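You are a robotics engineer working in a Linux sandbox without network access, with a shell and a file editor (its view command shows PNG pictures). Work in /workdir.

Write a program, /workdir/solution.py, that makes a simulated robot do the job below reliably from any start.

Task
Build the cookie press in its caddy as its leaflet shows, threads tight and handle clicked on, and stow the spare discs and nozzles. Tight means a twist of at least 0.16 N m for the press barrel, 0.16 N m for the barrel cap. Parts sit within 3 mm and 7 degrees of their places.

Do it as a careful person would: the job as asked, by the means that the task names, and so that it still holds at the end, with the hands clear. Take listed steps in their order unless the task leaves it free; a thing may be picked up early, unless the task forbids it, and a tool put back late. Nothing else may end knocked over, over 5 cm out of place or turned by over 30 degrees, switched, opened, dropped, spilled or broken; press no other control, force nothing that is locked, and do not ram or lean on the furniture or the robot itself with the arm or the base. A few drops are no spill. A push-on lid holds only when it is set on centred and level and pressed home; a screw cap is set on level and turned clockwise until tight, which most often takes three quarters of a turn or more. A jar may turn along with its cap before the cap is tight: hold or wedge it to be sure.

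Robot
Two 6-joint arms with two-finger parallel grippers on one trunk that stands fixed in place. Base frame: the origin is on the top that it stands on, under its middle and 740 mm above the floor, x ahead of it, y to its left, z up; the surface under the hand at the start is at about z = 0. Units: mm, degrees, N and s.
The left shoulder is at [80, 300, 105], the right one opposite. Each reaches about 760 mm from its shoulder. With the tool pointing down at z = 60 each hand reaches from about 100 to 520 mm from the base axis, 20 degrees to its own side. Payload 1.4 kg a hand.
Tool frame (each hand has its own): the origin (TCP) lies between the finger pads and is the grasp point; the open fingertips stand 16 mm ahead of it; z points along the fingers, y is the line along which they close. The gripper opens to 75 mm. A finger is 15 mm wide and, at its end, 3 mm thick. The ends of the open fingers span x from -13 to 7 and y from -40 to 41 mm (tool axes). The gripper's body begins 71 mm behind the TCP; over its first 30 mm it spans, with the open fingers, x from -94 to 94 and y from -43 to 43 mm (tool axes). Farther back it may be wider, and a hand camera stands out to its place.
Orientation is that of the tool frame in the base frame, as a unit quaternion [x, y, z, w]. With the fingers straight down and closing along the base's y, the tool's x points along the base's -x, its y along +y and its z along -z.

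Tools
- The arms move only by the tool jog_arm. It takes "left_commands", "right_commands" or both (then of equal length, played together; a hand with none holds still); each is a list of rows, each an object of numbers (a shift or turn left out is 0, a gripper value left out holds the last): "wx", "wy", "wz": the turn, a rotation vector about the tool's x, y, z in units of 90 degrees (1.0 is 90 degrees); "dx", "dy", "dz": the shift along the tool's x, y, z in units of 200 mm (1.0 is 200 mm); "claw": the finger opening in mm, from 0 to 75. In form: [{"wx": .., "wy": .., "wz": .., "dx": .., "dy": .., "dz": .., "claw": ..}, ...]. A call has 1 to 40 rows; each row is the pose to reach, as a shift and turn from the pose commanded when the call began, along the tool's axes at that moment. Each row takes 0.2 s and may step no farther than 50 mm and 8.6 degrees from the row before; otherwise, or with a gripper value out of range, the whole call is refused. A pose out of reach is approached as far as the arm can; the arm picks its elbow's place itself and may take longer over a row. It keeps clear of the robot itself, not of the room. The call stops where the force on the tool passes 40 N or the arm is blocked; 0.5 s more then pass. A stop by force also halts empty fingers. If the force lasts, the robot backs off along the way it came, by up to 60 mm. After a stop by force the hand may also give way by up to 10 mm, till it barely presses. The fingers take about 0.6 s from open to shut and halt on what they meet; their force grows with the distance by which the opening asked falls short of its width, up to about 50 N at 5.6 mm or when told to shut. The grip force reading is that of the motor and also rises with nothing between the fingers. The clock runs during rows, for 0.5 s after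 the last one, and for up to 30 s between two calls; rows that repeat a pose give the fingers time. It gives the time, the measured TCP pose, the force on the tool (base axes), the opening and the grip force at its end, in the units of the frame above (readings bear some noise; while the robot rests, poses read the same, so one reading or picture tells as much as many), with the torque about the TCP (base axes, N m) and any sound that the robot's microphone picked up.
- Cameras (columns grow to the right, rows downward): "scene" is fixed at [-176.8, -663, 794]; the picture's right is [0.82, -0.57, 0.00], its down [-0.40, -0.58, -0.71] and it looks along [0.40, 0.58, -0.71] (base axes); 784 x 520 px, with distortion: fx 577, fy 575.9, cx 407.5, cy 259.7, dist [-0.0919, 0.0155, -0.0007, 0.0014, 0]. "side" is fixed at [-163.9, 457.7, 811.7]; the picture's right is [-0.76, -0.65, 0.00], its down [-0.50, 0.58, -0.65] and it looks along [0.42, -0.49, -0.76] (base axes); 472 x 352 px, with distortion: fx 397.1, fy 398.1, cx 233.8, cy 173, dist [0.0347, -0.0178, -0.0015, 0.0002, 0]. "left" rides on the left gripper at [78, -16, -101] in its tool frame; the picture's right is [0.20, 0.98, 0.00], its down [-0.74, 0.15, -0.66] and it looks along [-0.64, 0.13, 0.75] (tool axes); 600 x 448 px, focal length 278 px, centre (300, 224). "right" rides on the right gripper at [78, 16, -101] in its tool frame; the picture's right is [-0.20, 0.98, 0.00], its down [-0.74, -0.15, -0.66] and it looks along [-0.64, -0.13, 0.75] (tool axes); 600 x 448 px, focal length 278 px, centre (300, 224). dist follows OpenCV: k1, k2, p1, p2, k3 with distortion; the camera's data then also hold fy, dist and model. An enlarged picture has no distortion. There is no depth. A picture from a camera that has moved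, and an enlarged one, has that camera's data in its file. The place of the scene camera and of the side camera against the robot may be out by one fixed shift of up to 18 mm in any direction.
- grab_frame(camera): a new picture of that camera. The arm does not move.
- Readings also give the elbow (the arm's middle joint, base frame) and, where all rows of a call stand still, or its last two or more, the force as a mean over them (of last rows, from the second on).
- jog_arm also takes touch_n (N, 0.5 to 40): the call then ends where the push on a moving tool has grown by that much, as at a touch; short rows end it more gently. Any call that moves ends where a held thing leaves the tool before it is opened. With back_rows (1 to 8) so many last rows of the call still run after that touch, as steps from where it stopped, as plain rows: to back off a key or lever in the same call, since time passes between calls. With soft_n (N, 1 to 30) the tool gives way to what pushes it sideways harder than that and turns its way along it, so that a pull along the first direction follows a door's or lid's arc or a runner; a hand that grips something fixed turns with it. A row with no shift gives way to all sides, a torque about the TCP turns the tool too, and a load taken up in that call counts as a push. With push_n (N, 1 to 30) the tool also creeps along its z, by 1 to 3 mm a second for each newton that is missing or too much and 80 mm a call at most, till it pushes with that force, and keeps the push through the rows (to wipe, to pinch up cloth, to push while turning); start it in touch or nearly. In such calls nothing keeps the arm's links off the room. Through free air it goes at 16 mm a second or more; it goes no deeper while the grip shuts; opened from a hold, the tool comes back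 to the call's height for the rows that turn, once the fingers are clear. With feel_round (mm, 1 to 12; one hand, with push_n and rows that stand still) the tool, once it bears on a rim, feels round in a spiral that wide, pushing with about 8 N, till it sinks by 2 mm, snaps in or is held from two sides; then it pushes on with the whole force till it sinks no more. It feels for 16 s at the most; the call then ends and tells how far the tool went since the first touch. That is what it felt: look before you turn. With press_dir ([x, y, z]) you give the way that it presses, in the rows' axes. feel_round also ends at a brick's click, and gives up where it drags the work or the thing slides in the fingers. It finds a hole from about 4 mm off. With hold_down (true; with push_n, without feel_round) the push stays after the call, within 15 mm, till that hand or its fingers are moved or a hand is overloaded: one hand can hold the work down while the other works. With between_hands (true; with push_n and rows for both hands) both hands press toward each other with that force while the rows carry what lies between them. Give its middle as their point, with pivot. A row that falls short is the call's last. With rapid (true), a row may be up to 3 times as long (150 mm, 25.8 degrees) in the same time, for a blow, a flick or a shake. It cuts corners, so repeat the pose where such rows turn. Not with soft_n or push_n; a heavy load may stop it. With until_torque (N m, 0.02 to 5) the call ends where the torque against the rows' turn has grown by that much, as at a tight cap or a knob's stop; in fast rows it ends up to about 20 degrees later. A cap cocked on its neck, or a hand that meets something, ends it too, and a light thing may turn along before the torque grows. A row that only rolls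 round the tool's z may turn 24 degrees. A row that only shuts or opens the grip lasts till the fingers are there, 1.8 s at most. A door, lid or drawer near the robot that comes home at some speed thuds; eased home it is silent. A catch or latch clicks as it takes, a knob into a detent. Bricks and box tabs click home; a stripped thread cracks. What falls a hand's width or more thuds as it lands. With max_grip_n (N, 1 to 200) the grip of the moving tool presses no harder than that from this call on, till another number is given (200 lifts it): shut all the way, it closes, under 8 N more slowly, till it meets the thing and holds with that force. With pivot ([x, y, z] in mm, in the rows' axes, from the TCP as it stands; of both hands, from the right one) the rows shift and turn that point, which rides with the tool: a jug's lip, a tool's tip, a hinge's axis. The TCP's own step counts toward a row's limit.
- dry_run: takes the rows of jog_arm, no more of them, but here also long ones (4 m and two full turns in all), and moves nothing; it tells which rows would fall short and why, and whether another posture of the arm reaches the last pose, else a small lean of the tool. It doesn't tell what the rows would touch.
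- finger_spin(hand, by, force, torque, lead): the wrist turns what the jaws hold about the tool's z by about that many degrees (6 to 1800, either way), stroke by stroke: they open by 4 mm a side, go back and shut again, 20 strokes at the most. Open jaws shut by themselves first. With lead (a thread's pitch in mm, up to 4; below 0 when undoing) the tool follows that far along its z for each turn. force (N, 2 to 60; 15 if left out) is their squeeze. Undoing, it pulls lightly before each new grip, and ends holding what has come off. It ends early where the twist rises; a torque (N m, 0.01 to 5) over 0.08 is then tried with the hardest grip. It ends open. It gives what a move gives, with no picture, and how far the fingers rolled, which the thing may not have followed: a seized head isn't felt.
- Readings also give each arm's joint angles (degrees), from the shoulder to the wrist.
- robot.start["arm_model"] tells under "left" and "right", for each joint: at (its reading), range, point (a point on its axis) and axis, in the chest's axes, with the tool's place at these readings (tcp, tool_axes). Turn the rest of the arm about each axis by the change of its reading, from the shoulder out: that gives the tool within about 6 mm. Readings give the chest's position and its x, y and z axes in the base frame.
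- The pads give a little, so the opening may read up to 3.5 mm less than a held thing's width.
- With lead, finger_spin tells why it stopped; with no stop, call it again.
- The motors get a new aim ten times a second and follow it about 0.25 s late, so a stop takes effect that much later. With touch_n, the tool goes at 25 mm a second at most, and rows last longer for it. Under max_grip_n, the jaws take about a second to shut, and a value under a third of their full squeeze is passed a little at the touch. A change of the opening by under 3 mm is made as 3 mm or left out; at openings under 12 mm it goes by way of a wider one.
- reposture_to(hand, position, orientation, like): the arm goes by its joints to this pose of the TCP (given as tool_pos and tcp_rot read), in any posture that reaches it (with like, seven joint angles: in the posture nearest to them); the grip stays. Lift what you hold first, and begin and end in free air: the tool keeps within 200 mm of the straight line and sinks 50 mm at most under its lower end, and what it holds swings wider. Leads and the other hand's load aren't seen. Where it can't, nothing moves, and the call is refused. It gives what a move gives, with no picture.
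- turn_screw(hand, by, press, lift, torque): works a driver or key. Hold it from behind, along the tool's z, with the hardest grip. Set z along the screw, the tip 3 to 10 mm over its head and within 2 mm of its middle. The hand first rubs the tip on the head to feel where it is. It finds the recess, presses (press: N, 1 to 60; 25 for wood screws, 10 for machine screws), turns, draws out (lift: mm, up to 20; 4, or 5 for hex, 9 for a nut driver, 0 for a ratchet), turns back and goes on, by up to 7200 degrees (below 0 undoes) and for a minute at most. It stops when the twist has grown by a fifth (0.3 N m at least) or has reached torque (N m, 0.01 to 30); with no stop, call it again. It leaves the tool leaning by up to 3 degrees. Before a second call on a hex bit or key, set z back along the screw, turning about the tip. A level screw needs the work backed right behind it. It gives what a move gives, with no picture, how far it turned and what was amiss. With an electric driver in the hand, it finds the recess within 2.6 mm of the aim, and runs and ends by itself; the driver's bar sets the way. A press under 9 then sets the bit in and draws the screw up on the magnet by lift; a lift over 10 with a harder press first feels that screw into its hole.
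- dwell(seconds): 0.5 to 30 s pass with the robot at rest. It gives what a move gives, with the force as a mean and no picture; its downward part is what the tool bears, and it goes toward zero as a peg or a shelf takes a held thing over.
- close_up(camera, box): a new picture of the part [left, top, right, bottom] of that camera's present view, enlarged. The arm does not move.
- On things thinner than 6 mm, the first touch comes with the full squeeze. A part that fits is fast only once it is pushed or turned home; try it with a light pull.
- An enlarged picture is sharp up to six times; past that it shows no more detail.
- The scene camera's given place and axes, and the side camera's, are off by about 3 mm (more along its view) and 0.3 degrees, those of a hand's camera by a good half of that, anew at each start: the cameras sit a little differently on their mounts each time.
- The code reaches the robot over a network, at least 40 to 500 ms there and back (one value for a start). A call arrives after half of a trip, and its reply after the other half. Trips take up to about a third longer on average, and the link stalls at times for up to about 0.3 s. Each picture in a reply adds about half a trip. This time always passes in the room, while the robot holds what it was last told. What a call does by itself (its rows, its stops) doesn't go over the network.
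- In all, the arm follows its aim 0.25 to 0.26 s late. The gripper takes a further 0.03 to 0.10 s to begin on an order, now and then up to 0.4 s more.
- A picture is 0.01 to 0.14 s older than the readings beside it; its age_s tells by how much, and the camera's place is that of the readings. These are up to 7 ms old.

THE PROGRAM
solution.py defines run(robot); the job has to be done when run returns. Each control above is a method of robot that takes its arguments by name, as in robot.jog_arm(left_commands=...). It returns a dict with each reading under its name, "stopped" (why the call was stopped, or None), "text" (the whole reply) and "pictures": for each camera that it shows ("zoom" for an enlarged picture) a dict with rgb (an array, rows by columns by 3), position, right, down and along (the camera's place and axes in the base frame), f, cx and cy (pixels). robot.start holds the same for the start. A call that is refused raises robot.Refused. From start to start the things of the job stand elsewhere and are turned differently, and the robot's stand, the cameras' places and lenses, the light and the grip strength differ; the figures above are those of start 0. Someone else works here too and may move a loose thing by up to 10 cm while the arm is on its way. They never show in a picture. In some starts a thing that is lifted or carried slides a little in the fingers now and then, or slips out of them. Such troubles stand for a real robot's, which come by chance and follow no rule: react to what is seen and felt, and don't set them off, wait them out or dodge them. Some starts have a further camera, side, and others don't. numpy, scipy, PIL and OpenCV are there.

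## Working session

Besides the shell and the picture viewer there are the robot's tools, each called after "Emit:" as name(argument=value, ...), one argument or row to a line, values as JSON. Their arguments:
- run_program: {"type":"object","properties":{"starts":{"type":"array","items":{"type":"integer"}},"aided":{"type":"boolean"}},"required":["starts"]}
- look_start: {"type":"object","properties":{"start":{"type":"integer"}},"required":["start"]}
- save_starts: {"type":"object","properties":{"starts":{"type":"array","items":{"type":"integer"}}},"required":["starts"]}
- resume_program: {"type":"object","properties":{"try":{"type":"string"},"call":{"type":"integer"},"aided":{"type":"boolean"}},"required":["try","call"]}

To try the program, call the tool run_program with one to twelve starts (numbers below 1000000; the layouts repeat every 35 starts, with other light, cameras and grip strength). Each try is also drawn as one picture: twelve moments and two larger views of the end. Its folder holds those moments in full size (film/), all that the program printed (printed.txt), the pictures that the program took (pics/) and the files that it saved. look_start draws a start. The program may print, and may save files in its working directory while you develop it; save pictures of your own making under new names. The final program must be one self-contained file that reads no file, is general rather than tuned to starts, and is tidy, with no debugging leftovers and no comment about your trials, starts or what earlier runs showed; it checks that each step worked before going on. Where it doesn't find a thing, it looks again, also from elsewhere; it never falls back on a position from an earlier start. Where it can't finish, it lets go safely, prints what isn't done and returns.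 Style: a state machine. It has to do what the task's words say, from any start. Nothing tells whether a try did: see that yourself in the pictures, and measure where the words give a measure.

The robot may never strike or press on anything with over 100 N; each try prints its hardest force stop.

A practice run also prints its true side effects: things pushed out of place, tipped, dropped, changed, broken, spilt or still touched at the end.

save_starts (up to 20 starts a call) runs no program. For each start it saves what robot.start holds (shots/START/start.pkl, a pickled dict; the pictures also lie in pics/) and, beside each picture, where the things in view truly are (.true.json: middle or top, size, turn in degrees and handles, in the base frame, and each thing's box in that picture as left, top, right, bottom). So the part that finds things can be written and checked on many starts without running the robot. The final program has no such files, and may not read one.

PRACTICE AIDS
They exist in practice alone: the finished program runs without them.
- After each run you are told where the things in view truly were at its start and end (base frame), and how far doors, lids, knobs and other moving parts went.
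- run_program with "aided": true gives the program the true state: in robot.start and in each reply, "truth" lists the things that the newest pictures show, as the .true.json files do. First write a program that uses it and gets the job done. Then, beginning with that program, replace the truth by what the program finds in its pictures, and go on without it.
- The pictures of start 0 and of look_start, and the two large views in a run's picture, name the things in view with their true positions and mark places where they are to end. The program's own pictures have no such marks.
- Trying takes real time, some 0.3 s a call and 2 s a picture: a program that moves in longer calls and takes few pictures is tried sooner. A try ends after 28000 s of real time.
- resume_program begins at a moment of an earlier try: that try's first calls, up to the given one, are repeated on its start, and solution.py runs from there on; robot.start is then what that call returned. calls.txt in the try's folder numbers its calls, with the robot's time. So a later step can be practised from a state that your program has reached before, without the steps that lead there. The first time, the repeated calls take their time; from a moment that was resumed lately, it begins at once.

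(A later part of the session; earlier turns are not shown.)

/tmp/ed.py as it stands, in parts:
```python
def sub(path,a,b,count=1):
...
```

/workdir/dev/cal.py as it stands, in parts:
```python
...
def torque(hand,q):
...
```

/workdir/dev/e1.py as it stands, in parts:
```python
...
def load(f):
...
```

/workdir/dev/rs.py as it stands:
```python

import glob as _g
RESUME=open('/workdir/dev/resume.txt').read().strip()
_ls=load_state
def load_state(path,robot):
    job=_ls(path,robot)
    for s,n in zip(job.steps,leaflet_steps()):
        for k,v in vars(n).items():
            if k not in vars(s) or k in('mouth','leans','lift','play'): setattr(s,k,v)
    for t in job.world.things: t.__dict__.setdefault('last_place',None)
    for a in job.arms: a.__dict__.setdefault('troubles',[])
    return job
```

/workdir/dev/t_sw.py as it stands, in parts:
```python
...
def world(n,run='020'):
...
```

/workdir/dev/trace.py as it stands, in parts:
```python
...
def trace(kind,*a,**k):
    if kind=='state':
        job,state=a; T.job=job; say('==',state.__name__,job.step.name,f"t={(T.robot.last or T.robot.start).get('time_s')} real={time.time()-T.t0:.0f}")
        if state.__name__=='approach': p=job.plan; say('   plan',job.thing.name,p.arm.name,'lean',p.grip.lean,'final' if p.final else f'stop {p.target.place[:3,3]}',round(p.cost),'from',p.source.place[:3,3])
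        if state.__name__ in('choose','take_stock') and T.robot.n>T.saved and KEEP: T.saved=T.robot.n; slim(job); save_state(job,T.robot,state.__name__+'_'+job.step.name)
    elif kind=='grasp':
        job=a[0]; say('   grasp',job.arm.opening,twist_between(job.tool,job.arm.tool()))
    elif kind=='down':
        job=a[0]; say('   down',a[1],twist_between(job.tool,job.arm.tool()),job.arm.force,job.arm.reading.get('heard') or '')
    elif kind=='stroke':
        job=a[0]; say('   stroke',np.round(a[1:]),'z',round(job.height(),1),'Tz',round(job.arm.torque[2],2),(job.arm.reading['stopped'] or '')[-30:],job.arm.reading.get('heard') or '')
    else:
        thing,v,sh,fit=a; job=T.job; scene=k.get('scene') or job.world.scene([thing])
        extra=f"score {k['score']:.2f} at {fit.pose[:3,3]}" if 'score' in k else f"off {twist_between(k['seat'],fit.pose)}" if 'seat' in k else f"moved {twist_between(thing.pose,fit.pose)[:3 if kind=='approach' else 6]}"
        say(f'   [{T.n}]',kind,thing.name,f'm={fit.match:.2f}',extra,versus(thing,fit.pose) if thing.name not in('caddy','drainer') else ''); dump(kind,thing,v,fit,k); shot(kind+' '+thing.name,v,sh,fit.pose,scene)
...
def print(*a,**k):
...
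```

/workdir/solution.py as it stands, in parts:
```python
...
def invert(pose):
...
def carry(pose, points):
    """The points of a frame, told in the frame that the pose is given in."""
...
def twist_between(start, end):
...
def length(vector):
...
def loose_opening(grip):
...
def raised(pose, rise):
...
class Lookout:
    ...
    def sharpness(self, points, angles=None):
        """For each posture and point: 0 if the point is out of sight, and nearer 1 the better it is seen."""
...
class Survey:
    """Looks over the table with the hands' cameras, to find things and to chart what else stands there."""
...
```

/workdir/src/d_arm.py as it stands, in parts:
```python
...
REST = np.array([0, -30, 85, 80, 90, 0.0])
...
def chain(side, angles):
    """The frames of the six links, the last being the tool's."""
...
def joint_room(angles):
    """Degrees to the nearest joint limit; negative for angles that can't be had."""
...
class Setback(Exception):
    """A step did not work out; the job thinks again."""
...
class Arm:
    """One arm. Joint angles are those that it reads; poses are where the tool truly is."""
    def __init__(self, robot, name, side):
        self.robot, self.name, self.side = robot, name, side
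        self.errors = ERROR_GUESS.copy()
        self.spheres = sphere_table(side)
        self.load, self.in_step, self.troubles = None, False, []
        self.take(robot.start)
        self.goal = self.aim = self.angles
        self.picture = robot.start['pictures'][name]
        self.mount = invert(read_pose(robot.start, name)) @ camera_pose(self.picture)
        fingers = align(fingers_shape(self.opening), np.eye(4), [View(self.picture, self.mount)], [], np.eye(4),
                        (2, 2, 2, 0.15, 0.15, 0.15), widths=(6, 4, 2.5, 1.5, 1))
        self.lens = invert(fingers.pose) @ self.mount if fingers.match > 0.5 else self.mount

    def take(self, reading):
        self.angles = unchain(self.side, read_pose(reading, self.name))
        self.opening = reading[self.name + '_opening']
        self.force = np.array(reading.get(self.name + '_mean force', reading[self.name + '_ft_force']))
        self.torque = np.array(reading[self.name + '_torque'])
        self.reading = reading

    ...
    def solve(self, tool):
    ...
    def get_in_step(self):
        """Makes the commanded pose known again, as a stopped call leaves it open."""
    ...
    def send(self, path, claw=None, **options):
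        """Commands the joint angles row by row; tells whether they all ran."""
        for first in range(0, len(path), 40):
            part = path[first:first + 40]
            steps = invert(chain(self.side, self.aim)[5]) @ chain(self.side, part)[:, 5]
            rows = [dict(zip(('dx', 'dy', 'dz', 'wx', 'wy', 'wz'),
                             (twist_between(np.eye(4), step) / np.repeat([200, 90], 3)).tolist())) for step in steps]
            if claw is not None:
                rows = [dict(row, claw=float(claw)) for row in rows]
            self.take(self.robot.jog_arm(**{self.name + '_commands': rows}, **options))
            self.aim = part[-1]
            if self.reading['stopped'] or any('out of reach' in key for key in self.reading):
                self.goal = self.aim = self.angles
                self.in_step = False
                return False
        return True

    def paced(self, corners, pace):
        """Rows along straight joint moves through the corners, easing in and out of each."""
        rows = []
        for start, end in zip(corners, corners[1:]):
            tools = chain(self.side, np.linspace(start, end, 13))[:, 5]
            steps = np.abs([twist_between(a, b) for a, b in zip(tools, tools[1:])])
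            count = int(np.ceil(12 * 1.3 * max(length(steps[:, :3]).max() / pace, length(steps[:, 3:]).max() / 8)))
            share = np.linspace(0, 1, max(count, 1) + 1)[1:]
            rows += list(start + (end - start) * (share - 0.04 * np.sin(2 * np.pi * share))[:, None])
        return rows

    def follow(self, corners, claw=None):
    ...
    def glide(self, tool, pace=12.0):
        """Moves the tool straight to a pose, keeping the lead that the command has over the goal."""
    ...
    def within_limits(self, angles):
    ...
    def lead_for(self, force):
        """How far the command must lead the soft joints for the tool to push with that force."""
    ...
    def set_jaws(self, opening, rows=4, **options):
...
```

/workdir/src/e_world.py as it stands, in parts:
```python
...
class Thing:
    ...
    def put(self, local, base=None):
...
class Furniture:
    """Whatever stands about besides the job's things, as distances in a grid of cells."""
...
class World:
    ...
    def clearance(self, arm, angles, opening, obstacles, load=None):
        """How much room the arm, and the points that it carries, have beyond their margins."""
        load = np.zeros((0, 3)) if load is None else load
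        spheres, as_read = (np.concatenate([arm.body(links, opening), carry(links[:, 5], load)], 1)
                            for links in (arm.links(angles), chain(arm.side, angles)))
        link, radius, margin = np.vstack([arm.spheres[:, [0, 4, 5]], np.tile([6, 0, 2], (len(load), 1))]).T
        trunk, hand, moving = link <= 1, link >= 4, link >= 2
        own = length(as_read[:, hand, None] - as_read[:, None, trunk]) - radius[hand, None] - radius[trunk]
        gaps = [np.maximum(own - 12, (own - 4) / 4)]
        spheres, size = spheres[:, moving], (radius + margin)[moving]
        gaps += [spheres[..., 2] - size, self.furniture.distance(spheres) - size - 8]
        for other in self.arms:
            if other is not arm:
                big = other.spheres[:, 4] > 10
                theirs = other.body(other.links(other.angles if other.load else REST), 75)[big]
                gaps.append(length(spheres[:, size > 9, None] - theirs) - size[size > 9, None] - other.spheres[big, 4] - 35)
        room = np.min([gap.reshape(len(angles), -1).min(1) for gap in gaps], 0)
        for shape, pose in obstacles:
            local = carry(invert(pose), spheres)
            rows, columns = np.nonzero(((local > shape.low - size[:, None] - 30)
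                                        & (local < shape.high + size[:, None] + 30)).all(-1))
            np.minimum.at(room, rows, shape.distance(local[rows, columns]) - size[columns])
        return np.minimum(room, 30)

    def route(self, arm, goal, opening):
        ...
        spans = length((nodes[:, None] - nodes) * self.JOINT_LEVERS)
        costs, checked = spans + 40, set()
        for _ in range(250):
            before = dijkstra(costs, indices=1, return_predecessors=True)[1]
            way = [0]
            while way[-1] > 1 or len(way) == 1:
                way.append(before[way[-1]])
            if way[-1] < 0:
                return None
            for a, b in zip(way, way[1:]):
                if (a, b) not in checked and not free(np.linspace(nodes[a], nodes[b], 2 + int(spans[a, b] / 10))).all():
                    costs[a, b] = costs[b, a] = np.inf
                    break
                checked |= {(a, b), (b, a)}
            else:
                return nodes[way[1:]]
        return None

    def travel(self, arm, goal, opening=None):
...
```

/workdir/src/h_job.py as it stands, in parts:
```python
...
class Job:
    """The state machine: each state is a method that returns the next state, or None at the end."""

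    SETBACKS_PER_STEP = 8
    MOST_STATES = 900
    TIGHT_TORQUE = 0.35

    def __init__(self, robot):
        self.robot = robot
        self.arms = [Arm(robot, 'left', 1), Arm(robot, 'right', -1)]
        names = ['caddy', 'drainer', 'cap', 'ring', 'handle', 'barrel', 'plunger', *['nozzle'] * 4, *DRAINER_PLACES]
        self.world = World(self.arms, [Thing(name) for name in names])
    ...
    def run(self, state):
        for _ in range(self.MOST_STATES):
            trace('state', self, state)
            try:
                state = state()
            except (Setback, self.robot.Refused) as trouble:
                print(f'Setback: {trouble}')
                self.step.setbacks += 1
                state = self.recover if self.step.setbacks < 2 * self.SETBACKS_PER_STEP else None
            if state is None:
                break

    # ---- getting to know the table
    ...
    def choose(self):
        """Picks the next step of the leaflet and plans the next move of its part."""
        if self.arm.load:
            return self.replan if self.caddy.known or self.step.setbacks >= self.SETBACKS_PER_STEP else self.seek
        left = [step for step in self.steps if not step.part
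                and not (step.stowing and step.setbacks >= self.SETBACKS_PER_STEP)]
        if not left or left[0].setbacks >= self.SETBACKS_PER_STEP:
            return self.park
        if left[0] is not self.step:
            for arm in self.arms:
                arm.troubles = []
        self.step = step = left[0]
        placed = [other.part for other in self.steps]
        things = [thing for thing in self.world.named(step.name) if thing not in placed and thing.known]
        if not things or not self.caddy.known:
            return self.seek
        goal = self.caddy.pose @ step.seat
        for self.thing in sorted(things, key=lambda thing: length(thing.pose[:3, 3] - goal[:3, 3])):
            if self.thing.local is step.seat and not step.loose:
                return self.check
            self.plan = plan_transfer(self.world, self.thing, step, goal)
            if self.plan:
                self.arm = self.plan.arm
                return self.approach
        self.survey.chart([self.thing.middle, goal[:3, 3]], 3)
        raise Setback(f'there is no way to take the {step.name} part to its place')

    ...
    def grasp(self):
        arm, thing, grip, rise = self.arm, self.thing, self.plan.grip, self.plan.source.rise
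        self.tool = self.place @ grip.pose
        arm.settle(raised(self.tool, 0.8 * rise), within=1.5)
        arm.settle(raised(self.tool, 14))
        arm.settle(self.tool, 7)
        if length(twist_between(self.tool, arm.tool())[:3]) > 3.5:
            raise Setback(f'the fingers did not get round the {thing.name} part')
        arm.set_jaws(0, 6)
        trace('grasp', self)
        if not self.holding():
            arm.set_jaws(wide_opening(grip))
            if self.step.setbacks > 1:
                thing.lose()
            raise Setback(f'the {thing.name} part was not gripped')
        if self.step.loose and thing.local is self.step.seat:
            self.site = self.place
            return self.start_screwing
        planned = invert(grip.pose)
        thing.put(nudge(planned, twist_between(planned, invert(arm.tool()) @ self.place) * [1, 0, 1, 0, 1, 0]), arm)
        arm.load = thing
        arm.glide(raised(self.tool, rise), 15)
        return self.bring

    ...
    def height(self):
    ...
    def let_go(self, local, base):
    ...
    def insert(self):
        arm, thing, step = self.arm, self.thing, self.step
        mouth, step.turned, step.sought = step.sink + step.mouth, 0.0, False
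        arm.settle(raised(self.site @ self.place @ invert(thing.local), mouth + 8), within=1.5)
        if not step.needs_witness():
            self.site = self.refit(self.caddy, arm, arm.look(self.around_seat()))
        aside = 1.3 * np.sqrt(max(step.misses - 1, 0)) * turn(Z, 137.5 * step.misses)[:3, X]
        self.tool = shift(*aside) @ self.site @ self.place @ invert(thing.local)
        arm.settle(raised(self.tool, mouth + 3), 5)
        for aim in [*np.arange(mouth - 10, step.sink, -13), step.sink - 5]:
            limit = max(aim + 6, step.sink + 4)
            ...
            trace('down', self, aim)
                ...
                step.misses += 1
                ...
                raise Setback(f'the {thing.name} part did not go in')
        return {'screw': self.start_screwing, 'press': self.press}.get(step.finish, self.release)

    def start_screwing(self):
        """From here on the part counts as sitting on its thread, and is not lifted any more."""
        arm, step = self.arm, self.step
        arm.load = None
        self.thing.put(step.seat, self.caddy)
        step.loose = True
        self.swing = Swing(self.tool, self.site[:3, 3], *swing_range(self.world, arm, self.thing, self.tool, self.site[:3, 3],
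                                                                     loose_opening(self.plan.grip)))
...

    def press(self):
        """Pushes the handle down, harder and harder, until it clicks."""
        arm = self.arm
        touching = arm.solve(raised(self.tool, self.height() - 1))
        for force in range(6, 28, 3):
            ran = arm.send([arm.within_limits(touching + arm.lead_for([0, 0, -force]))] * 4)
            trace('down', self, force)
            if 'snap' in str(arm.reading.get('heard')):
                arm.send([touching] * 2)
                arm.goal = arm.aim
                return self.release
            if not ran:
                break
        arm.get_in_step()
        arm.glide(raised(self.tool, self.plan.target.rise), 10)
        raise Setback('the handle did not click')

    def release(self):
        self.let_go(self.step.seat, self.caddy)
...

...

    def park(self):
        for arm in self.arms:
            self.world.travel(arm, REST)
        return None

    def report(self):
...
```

```bash
cd /workdir; sed 's/  */ /g; s/\[ /[/g' runs/028_start1/log.txt | grep -v -E 'CHECKP|== (stroke|swing_back|choose|grasp|release)' | cut -c1-170 | awk '$1>=262' | sed -n '1,112p'
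```

```text
262 == approach cap t=667.0 real=106
262 plan cap right lean -15 stop [270. -455.2 0. ] 113 from [137.3 -380.8 0. ]
264 [6] approach cap m=0.69 moved [-1.6 2.4 -3.3] err [-3.5 -1.9 -3.3] tilt 0 incaddy [181.5 -143.2 9. ]
269 grasp 51.6 [-1.3 -0.6 0.2 0. 0.1 -0.1]
270 == bring cap t=685.3 real=130
272 [7] in hand cap m=0.60 moved [-0.5 0.4 0.1 -0.5 -0.6 0. ] err [-4.5 -1.9 -2.8] tilt 2 incaddy [261.9 -9.6 51. ]
272 [8] slid cap m=0.64 moved [3.7 -2.4 2.3 -21.6 -21.6 0.2] err [-3.4 -1.5 -1.9] tilt 2 incaddy [261.9 -9.6 51. ]
272 == set_down cap t=None real=137
277 == approach cap t=697.8 real=148
277 plan cap right lean 30 final 37 from [270. -455.2 0. ]
279 [9] approach cap m=0.79 moved [2.8 -0.8 -1.8] err [-0.4 -2.2 -1.8] tilt 0 incaddy [260.9 -10.6 9. ]
290 grasp 51.8 [-0.2 0.4 -1.4 0.2 0.2 0.2]
291 == bring cap t=719.2 real=180
293 [10] refit caddy m=0.73 moved [-1.2 -1.3 1. -0. -0.3 -0.3] 
293 [11] in hand cap m=0.78 moved [-0.1 -0.2 0.5 0.3 0. 0. ] err [-0.2 -0.5 -0.5] tilt 0 incaddy [-3. 0.1 234. ]
293 == insert cap t=None real=196
296 [12] refit caddy m=0.72 moved [1.5 -0.2 -0.6 0.2 -0.4 0.1] 
299 down 47.0 [0.6 -0.6 47.7 0.4 0. -0.3] [-0.4 0.2 0.1] 
300 down 34.0 [0.8 -0.3 35.2 0.4 0. -0.3] [1.2 -0.4 0. ] 
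301 down 21.0 [1. -0.4 22.4 0.4 0. -0.1] [1.2 0.6 0.7] 
302 down 8.0 [0.9 -0.2 10.6 0.4 0. -0.1] [0.1 1.6 1.5] 
303 down 1.0 [0.2 -0. 6.8 0.8 -0.9 -0.2] [-0.5 0.7 0.7] 
303 == start_screwing cap t=738.7 real=235
305 stroke [-0. -69. 0.] z 5.0 Tz 0.03 
310 stroke [80. -69. 69.] z 3.1 Tz 0.05 
315 stroke [80. -69. 218.] z 2.0 Tz 0.03 
320 stroke [80. -69. 368.] z -0.5 Tz 0.07 
325 stroke [80. -69. 517.] z -0.5 Tz 0.05 
330 stroke [80. 25. 667.] z -1.1 Tz 0.04 d pose is now the measured one 
336 stroke [80. 80. 721.] z -0.4 Tz 0.05 d pose is now the measured one 
341 == check cap t=863.5 real=515
342 [13] refit caddy m=0.81 moved [-0.6 0.6 -0.1 0.1 -0.1 0.2] 
342 [14] check cap m=0.77 off [-0. -0.1 -0.6 -0. -0.3 0. ] err [-0.1 -0.1 -0.6] tilt 0 incaddy [-0. 0. 155.]
342 == approach handle t=None real=517
342 plan handle right lean 30 final 25 from [201. -590.2 0. ]
344 [15] approach handle m=0.61 moved [-0.8 -1. -4.5] err [-2.8 -3.6 -5. ] tilt 0 incaddy [392.6 -82.9 14. ]
352 grasp 34.0 [-0. 0.1 -1.1 0.1 0.1 -0.2]
353 == bring handle t=884.0 real=542
355 [16] refit caddy m=0.78 moved [-1. 0.7 0.4 0.2 -0. -0.2] 
355 [17] in hand handle m=0.42 moved [0.7 -0. 0.1 0.5 -0.9 0. ] err [0.3 -0.7 -1.6] tilt 1 incaddy [1.1 3. 238. ]
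355 [18] slid handle m=0.43 moved [0.9 0.1 0. 0.6 -1.2 0. ] err [0.4 -0.6 -1.7] tilt 1 incaddy [1.1 3. 238. ]
355 == insert handle t=None real=551
357 [19] refit caddy m=0.78 moved [0.8 -0.4 -0.1 0.2 -0.2 0.1] 
361 down 2.1999999999999993 [0.1 0.7 3.5 -0.1 -0.2 0.1] [0.7 0.8 0.6] 
362 down -3.8 [1.3 0.9 -0.3 0.3 -0.9 0.1] [1.4 1.3 0.6] 
362 == press handle t=901.0 real=562
363 down 6 [0.3 1.6 -1.4 0.3 -0.4 -0. ] [-0.2 -0.6 5.2] 
364 down 9 [0.4 1.6 -1.7 0.2 -0.1 -0.1] [-0.1 -0. 8. ] 
365 down 12 [-0.3 1.1 -2.2 0.1 0.2 -0.2] [0. 0.4 10.5] 
366 down 15 [-1.1 0.1 -3.2 0. 0.6 -0.2] [-0.1 0.5 13.4] 
367 down 18 [-1.3 0.4 -5.7 -0.2 1. -0.1] [1. 0.4 13. ] snap
368 !! Setback: row 1 steps farther than a row can; nothing moved
368 == recover handle t=909.4 real=576
368 == replan handle t=909.4 real=576
368 == bring handle t=909.4 real=576
370 [20] refit caddy m=0.63 moved [1.6 0.6 -0.1 -0.5 0.2 0.5] 
370 [21] in hand handle m=0.44 moved [-0.3 -0.6 -0. -2.5 1.6 -0. ] err [-1.5 -1. -1.3] tilt 3 incaddy [-6.9 5.1 242. ]
370 [22] slid handle m=0.45 moved [-0.4 -0.8 0.1 -2.8 1.7 -0. ] err [-1.6 -1.2 -1.2] tilt 3 incaddy [-6.9 5.1 242. ]
370 == insert handle t=None real=583
374 [23] refit caddy m=0.69 moved [-1. -0.5 -0.2 -0. 0.2 -0.3] 
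378 down 2.1999999999999993 [0.5 -0.4 1.9 0.2 0.1 -0.2] [0.2 0.4 -0.2] 
379 down -3.8 [-0.3 -0.5 -1.3 0.3 -0.1 -0.3] [0.3 0.7 2.8] 
379 == press handle t=926.8 real=606
380 down 6 [-0.7 -0.3 -1.9 0.3 0.1 0. ] [-0.8 0.1 5.5] 
381 down 9 [-1.2 -0. -2.3 0.1 0.1 0.2] [-0.4 -0.6 7.8] 
382 down 12 [-1.8 -0.5 -3. 0.1 0.3 0.1] [-0. 0.2 12.3] 
383 down 15 [-2.4 -0.7 -3.7 -0.1 0.6 0.1] [0. -0. 14.7] 
384 down 18 [-2.7 -0.8 -5.6 -0.2 1.1 0.1] [0.2 0.2 17.4] 
385 down 21 [-3. -0.7 -6.3 -0.3 1.3 0. ] [-0.1 -0.1 18.2] 
386 down 24 [-3.8 -0.9 -8.3 -0.4 1.6 0.2] [-0.2 -0.1 20.8] 
387 down 27 [-4. -1.6 -8.7 -0.4 1.8 0. ] [-1. 0.5 23.4] 
389 !! Setback: the handle did not click
389 == recover handle t=943.7 real=639
389 == replan handle t=943.7 real=639
389 == bring handle t=943.7 real=639
391 [24] refit caddy m=0.64 moved [-0.5 -1.4 -0.8 -0. 0. 0.2] 
391 [25] in hand handle m=0.47 moved [0.5 -0.1 0. -0.7 -2.5 -0. ] err [-0.4 -1.2 -1.6] tilt 1 incaddy [-2. 0. 239.]
391 [26] slid handle m=0.47 moved [0.8 -0.2 -0.1 -0.8 -2.9 0. ] err [-0.2 -1.2 -1.7] tilt 1 incaddy [-2. 0. 239.]
391 == insert handle t=None real=650
396 [27] refit caddy m=0.62 moved [-0.9 0.9 -0.8 0.2 -0.1 -0.1] 
400 down 2.1999999999999993 [-0.6 -0.7 2.2 0. -0.1 -0.2] [0.6 -0.3 0.2] 
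401 down -3.8 [-1.7 -1.5 -1.2 0.3 -0.4 -0.1] [1.2 0.1 2.9] 
401 == press handle t=961.9 real=679
402 down 6 [-0.9 -1.1 -2. 0.1 -0.2 -0. ] [-0.8 -0.5 5.8] 
403 down 9 [-0.9 -0.2 -2.4 -0. -0.1 0.1] [0.1 -0.5 8.7] 
404 down 12 [-0.8 -0.1 -2.7 -0.1 0.2 0. ] [-0.5 -0.5 12. ] 
405 down 15 [-1.6 -0.3 -3.3 -0.1 0.5 0. ] [-0.1 -0.2 13.3] 
406 down 18 [-1.9 0.2 -4.5 -0.4 0.8 0.1] [0.4 0. 16.5] 
407 down 21 [-2. 0.8 -6.3 -0.3 1.2 0.1] [0.6 -0.8 17.2] 
408 down 24 [-2.6 -0.5 -8. -0.6 1.5 -0. ] [0.6 0.9 20.1] 
409 down 27 [-2.9 -0.1 -8.4 -0.7 1.6 0.1] [0.7 0. 23.1] 
411 !! Setback: the handle did not click
411 == recover handle t=978.8 real=711
411 == replan handle t=978.8 real=711
411 == bring handle t=978.8 real=711
413 [28] refit caddy m=0.60 moved [1.2 -1.7 -0.6 -0.3 -0.2 -0.4] 
413 [29] in hand handle m=0.43 moved [0.4 0.2 0.1 0.2 -1.5 0. ] err [-0.2 -0.4 -1.3] tilt 1 incaddy [-2. 1. 238.]
413 [30] slid handle m=0.45 moved [0.6 0.2 -0. 0.3 -1.8 0. ] err [-0. -0.4 -1.4] tilt 1 incaddy [-2. 1. 238.]
413 == insert handle t=None real=717
417 [31] refit caddy m=0.65 moved [-0.8 1.7 -0.9 0.2 -0.3 0.3] 
422 down 2.1999999999999993 [-0.9 -0.1 3.9 -0. -0.2 0.1] [1.1 1.3 0.7] 
423 down -3.8 [-0.7 -0.1 -1.2 0. -0.4 0.1] [1.6 0.7 1.2] 
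423 == press handle t=995.1 real=740
424 down 6 [-0.5 0.1 -1.8 0. -0.1 -0.2] [-0.1 -0.5 6.3] 
425 down 9 [-1. 0.2 -2.1 -0. -0. -0. ] [1.6 0.2 9.4] 
426 down 12 [-1. -0.3 -2.5 -0.1 0.1 -0.2] [0.4 0.3 11.9] 
427 down 15 [-1.9 0.3 -3.3 -0.1 0.6 0.1] [0.2 -0.6 12.6] 
428 down 18 [-1.7 -0.1 -5.3 -0.2 0.9 0. ] [0.6 0.2 15.5] 
429 down 21 [-1.9 -0.3 -5.8 -0.3 1.3 -0.1] [-0.1 0.1 17.9] 
430 down 24 [-2.5 -0.2 -7.4 -0.4 1.4 -0. ] [0.4 -0.8 19.6] 
431 down 27 [-2.6 -0.6 -8.3 -0.4 1.7 -0. ] [-0.4 -0.1 22.1] 
433 !! Setback: the handle did not click
```

View /workdir/runs/028_start1/film.png

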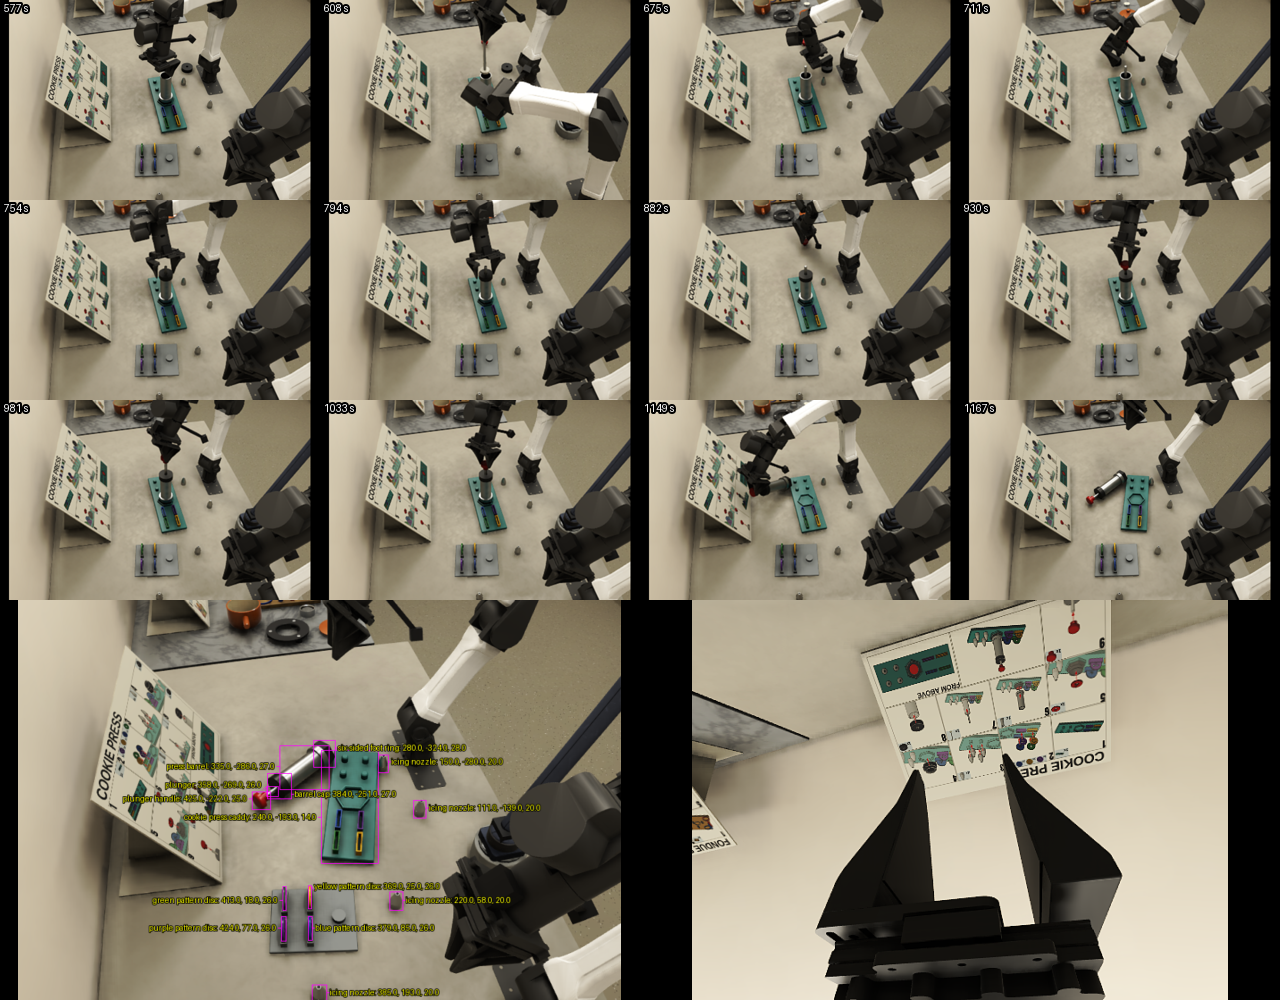

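```bash
cd /workdir; sed 's/  */ /g; s/\[ /[/g' runs/028_start1/log.txt | grep -v -E 'CHECKP|down' | cut -c1-260 | awk '$1<262' | sed -n '1,40p'
```

```text
0 clock 00:11:56
225 == choose barrel t=577.5 real=1
225 == approach plunger t=577.5 real=2
225 plan plunger right lean 40 final 33 from [325. -618.3 0. ]
227 [0] approach plunger m=0.85 moved [0.2 1.2 -1.4] err [-2.7 -2.2 -1.4] tilt 0 incaddy [421.8 41.6 80. ]
227 == grasp plunger t=None real=9
233 grasp 8.6 [-0.1 0.2 -0.3 -0.2 0. 0.1]
234 == bring plunger t=596.1 real=20
235 == witness plunger t=602.6 real=28
237 [1] refit caddy m=0.75 moved [-1.3 -0.6 0.9 -0.2 -0.1 0.1] 
239 [2] refit caddy m=0.77 moved [-2.1 0.9 -0.3 0.1 -0. 0.3] 
240 [3] in hand plunger m=0.82 moved [1.9 -0.3 0.1 -0.6 0.8 0. ] err [0.3 0.7 1.9] tilt 1 incaddy [2.1 4. 255. ]
240 == insert plunger t=622.0 real=58
254 == release plunger t=642.4 real=80
257 == check plunger t=648.6 real=86
259 [4] refit caddy m=0.66 moved [0. 1.3 0.5 0.5 -0.4 0.1] 
259 [5] check plunger m=0.80 off [-0.3 0.4 0.7 0. 0.4 -0. ] err [-0.7 -0.6 0.7] tilt 0 incaddy [-1. 1. 123.]
259 == choose plunger t=None real=91
259 == approach cap t=None real=93
259 plan cap right lean 0 stop [340. -455.2 0. ] 106 from [137.3 -380.8 0. ]
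260 !! Setback: the right arm was stopped on its way
260 !! stopped: stopped in row 37 (right hand): the arm was blocked (arm near the robot's body); the commanded pose is now the measured one None
260 == recover cap t=663.8 real=100
```

```bash
cd /workdir; cat > /tmp/e5.py <<'EOF'
exec(open('/tmp/ed.py').read())
sub('src/e_world.py','np.maximum(own - 12, (own - 4) / 4)','np.maximum(own - 14, (own - 7) / 3)')
sub('src/d_arm.py','self.load, self.in_step, self.troubles = None, False, []','self.load, self.in_step, self.troubles, self.sounds = None, False, [], \'\'')
sub('src/d_arm.py','''        self.torque = np.array(reading[self.name + '_torque'])
''','''        self.sounds += str(reading.get('heard') or '')
''')
sub('src/d_arm.py','''        self.force = np.array(reading.get(self.name + '_mean force', reading[self.name + '_ft_force']))
''','')
sub('dev/trace.py',"job.arm.force","np.array(job.arm.reading[job.arm.name+'_ft_force'])")
sub('dev/trace.py',"job.arm.torque[2]","job.arm.reading[job.arm.name+'_torque'][2]")
sub('src/d_arm.py','''        """Commands the joint angles row by row; tells whether they all ran."""
''','''        """Commands the joint angles row by row; tells whether they all ran."""
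        path = np.vstack([np.linspace(start, end, 2 + int(self.strides(start, end, 48, 8.4)))[1:]
                          for start, end in zip([self.aim, *path], path)])
''')
sub('src/d_arm.py','''    def paced(self, corners, pace):
        """Rows along straight joint moves through the corners, easing in and out of each."""
        rows = []
        for start, end in zip(corners, corners[1:]):
            tools = chain(self.side, np.linspace(start, end, 13))[:, 5]
            steps = np.abs([twist_between(a, b) for a, b in zip(tools, tools[1:])])
            count = int(np.ceil(12 * 1.3 * max(length(steps[:, :3]).max() / pace, length(steps[:, 3:]).max() / 8)))
            share = np.linspace(0, 1, max(count, 1) + 1)[1:]
''','''    def strides(self, start, end, pace, swivel):
        """How many rows a straight joint move takes, if the tool may shift and turn that much in each."""
        tools = chain(self.side, np.linspace(start, end, 13))[:, 5]
        steps = invert(tools[:-1]) @ tools[1:]
        turns = np.degrees(Rotation.from_matrix(steps[:, :3, :3]).magnitude())
        return 12 * max(length(steps[:, :3, 3]).max() / pace, turns.max() / swivel)

    def paced(self, corners, pace):
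        """Rows along straight joint moves through the corners, easing in and out of each."""
        rows = []
        for start, end in zip(corners, corners[1:]):
            share = np.linspace(0, 1, 2 + int(1.3 * self.strides(start, end, pace, 8)))[1:]
''')
a=open('/workdir/src/h_job.py').read()
i=a.index('    def press(self):'); k=a.index('    def release(self):')
new='''    def press(self):
        """Pushes the handle down, harder and harder, until it clicks."""
        arm, step = self.arm, self.step
        touching = arm.solve(raised(self.tool, self.height() - 1))
        for force in range(6, 34, 3):
            if 'snap' in arm.sounds or not arm.send([arm.within_limits(touching + arm.lead_for([0, 0, -force]))] * 4):
                break
            trace('down', self, force)
        step.loose = 'snap' not in arm.sounds
        if not arm.in_step:
            arm.get_in_step()
        arm.follow([touching])
        self.let_go(step.seat, self.caddy)
        if step.loose:
            raise Setback('the handle did not click')
        return self.check

'''
open('/workdir/src/h_job.py','w').write(a[:i]+new+a[k:])
sub('src/h_job.py','''        return {'screw': self.start_screwing, 'press': self.press}.get(step.finish, self.release)

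    def start_screwing(self):
        """From here on the part counts as sitting on its thread, and is not lifted any more."""
        arm, step = self.arm, self.step
        arm.load = None
        self.thing.put(step.seat, self.caddy)
        step.loose = True
''','''        return self.fasten if step.sink else self.release

    def fasten(self):
        """From here on the part counts as sitting on its mate, and is not lifted any more."""
        self.arm.load, self.step.loose = None, True
        self.thing.put(self.step.seat, self.caddy)
        return self.press if self.step.finish == 'press' else self.start_screwing

    def start_screwing(self):
        arm = self.arm
''')
sub('src/h_job.py','''            self.site = self.place
            return self.start_screwing
''','''            self.site = self.place
            return self.fasten
''')
sub('src/h_job.py','''        mouth, step.turned, step.sought = step.sink + step.mouth, 0.0, False
''','''        mouth, step.turned, step.sought, arm.sounds = step.sink + step.mouth, 0.0, False, ''
''')
sub('src/h_job.py','SETBACKS_PER_STEP = 8','SETBACKS_PER_STEP = 12')
sub('src/h_job.py','''                state = self.recover if self.step.setbacks < 2 * self.SETBACKS_PER_STEP else None
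            if state is None:
                break
''','''                state = self.recover if self.step.setbacks < 1.5 * self.SETBACKS_PER_STEP else None
            if state is None:
                break
        for last_act in (self.lay_down, self.park):
            try:
                last_act()
            except (Setback, self.robot.Refused) as trouble:
                print(f'Setback: {trouble}')
''')
sub('src/h_job.py','''            return self.park
        if left[0] is not''','''            return None
        if left[0] is not''')
sub('src/h_job.py','''    def park(self):
        for arm in self.arms:
            self.world.travel(arm, REST)
        return None
''','''    def lay_down(self):
        """Lowers a part that is still in the hand until it touches, and lets go of it."""
        arm, thing = self.arm, self.arm.load
        if thing:
            arm.get_in_step()
            tool, drop = arm.tool(), carry(thing.pose, thing.kind.skin)[:, Z].min()
            path = arm.solve(raised(tool, -np.arange(0, max(drop, 0) + 5, 5)))
            arm.send(path[joint_room(path) > 0], touch_n=6)
            arm.get_in_step()
            arm.set_jaws(loose_opening(self.plan.grip))
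            thing.put(thing.pose)
            arm.load = None
            arm.glide(tool)

    def park(self):
        for arm in self.arms:
            self.world.travel(arm, REST)
''')
sub('dev/rs.py',"a.__dict__.setdefault('troubles',[])","a.__dict__.setdefault('troubles',[]); a.sounds=''")
EOF
python /tmp/e5.py; dev/mk.sh ck.py trace.py; python -c "import ast;ast.parse(open('solution.py').read())"; cd dev; export OMP_NUM_THREADS=1; cat > q3.py <<'EOF'
import resource
def rss(): return resource.getrusage(resource.RUSAGE_SELF).ru_maxrss//1000
from ld import *
print(rss())
class FR:
    start=pickle.load(open('/workdir/shots/1/start.pkl','rb'))
a=Arm(FR,'left',1); print('arm',rss()); F=Furniture(); print('furn',rss()); j=Job(FR); print('job',rss())
j.survey.lookouts[j.arms[0]].sharpness(Survey.PLACES); print(rss())
import time; t=time.time(); print(len(a.paced([a.aim,REST],45)), time.time()-t)
j.world.clearance(a,j.survey.lookouts[j.arms[0]].angles[:200],75,[]); print(rss())
EOF
python q3.py
```

```text
94
arm 109
furn 265
job 301
301
9 0.0010478496551513672
301
```

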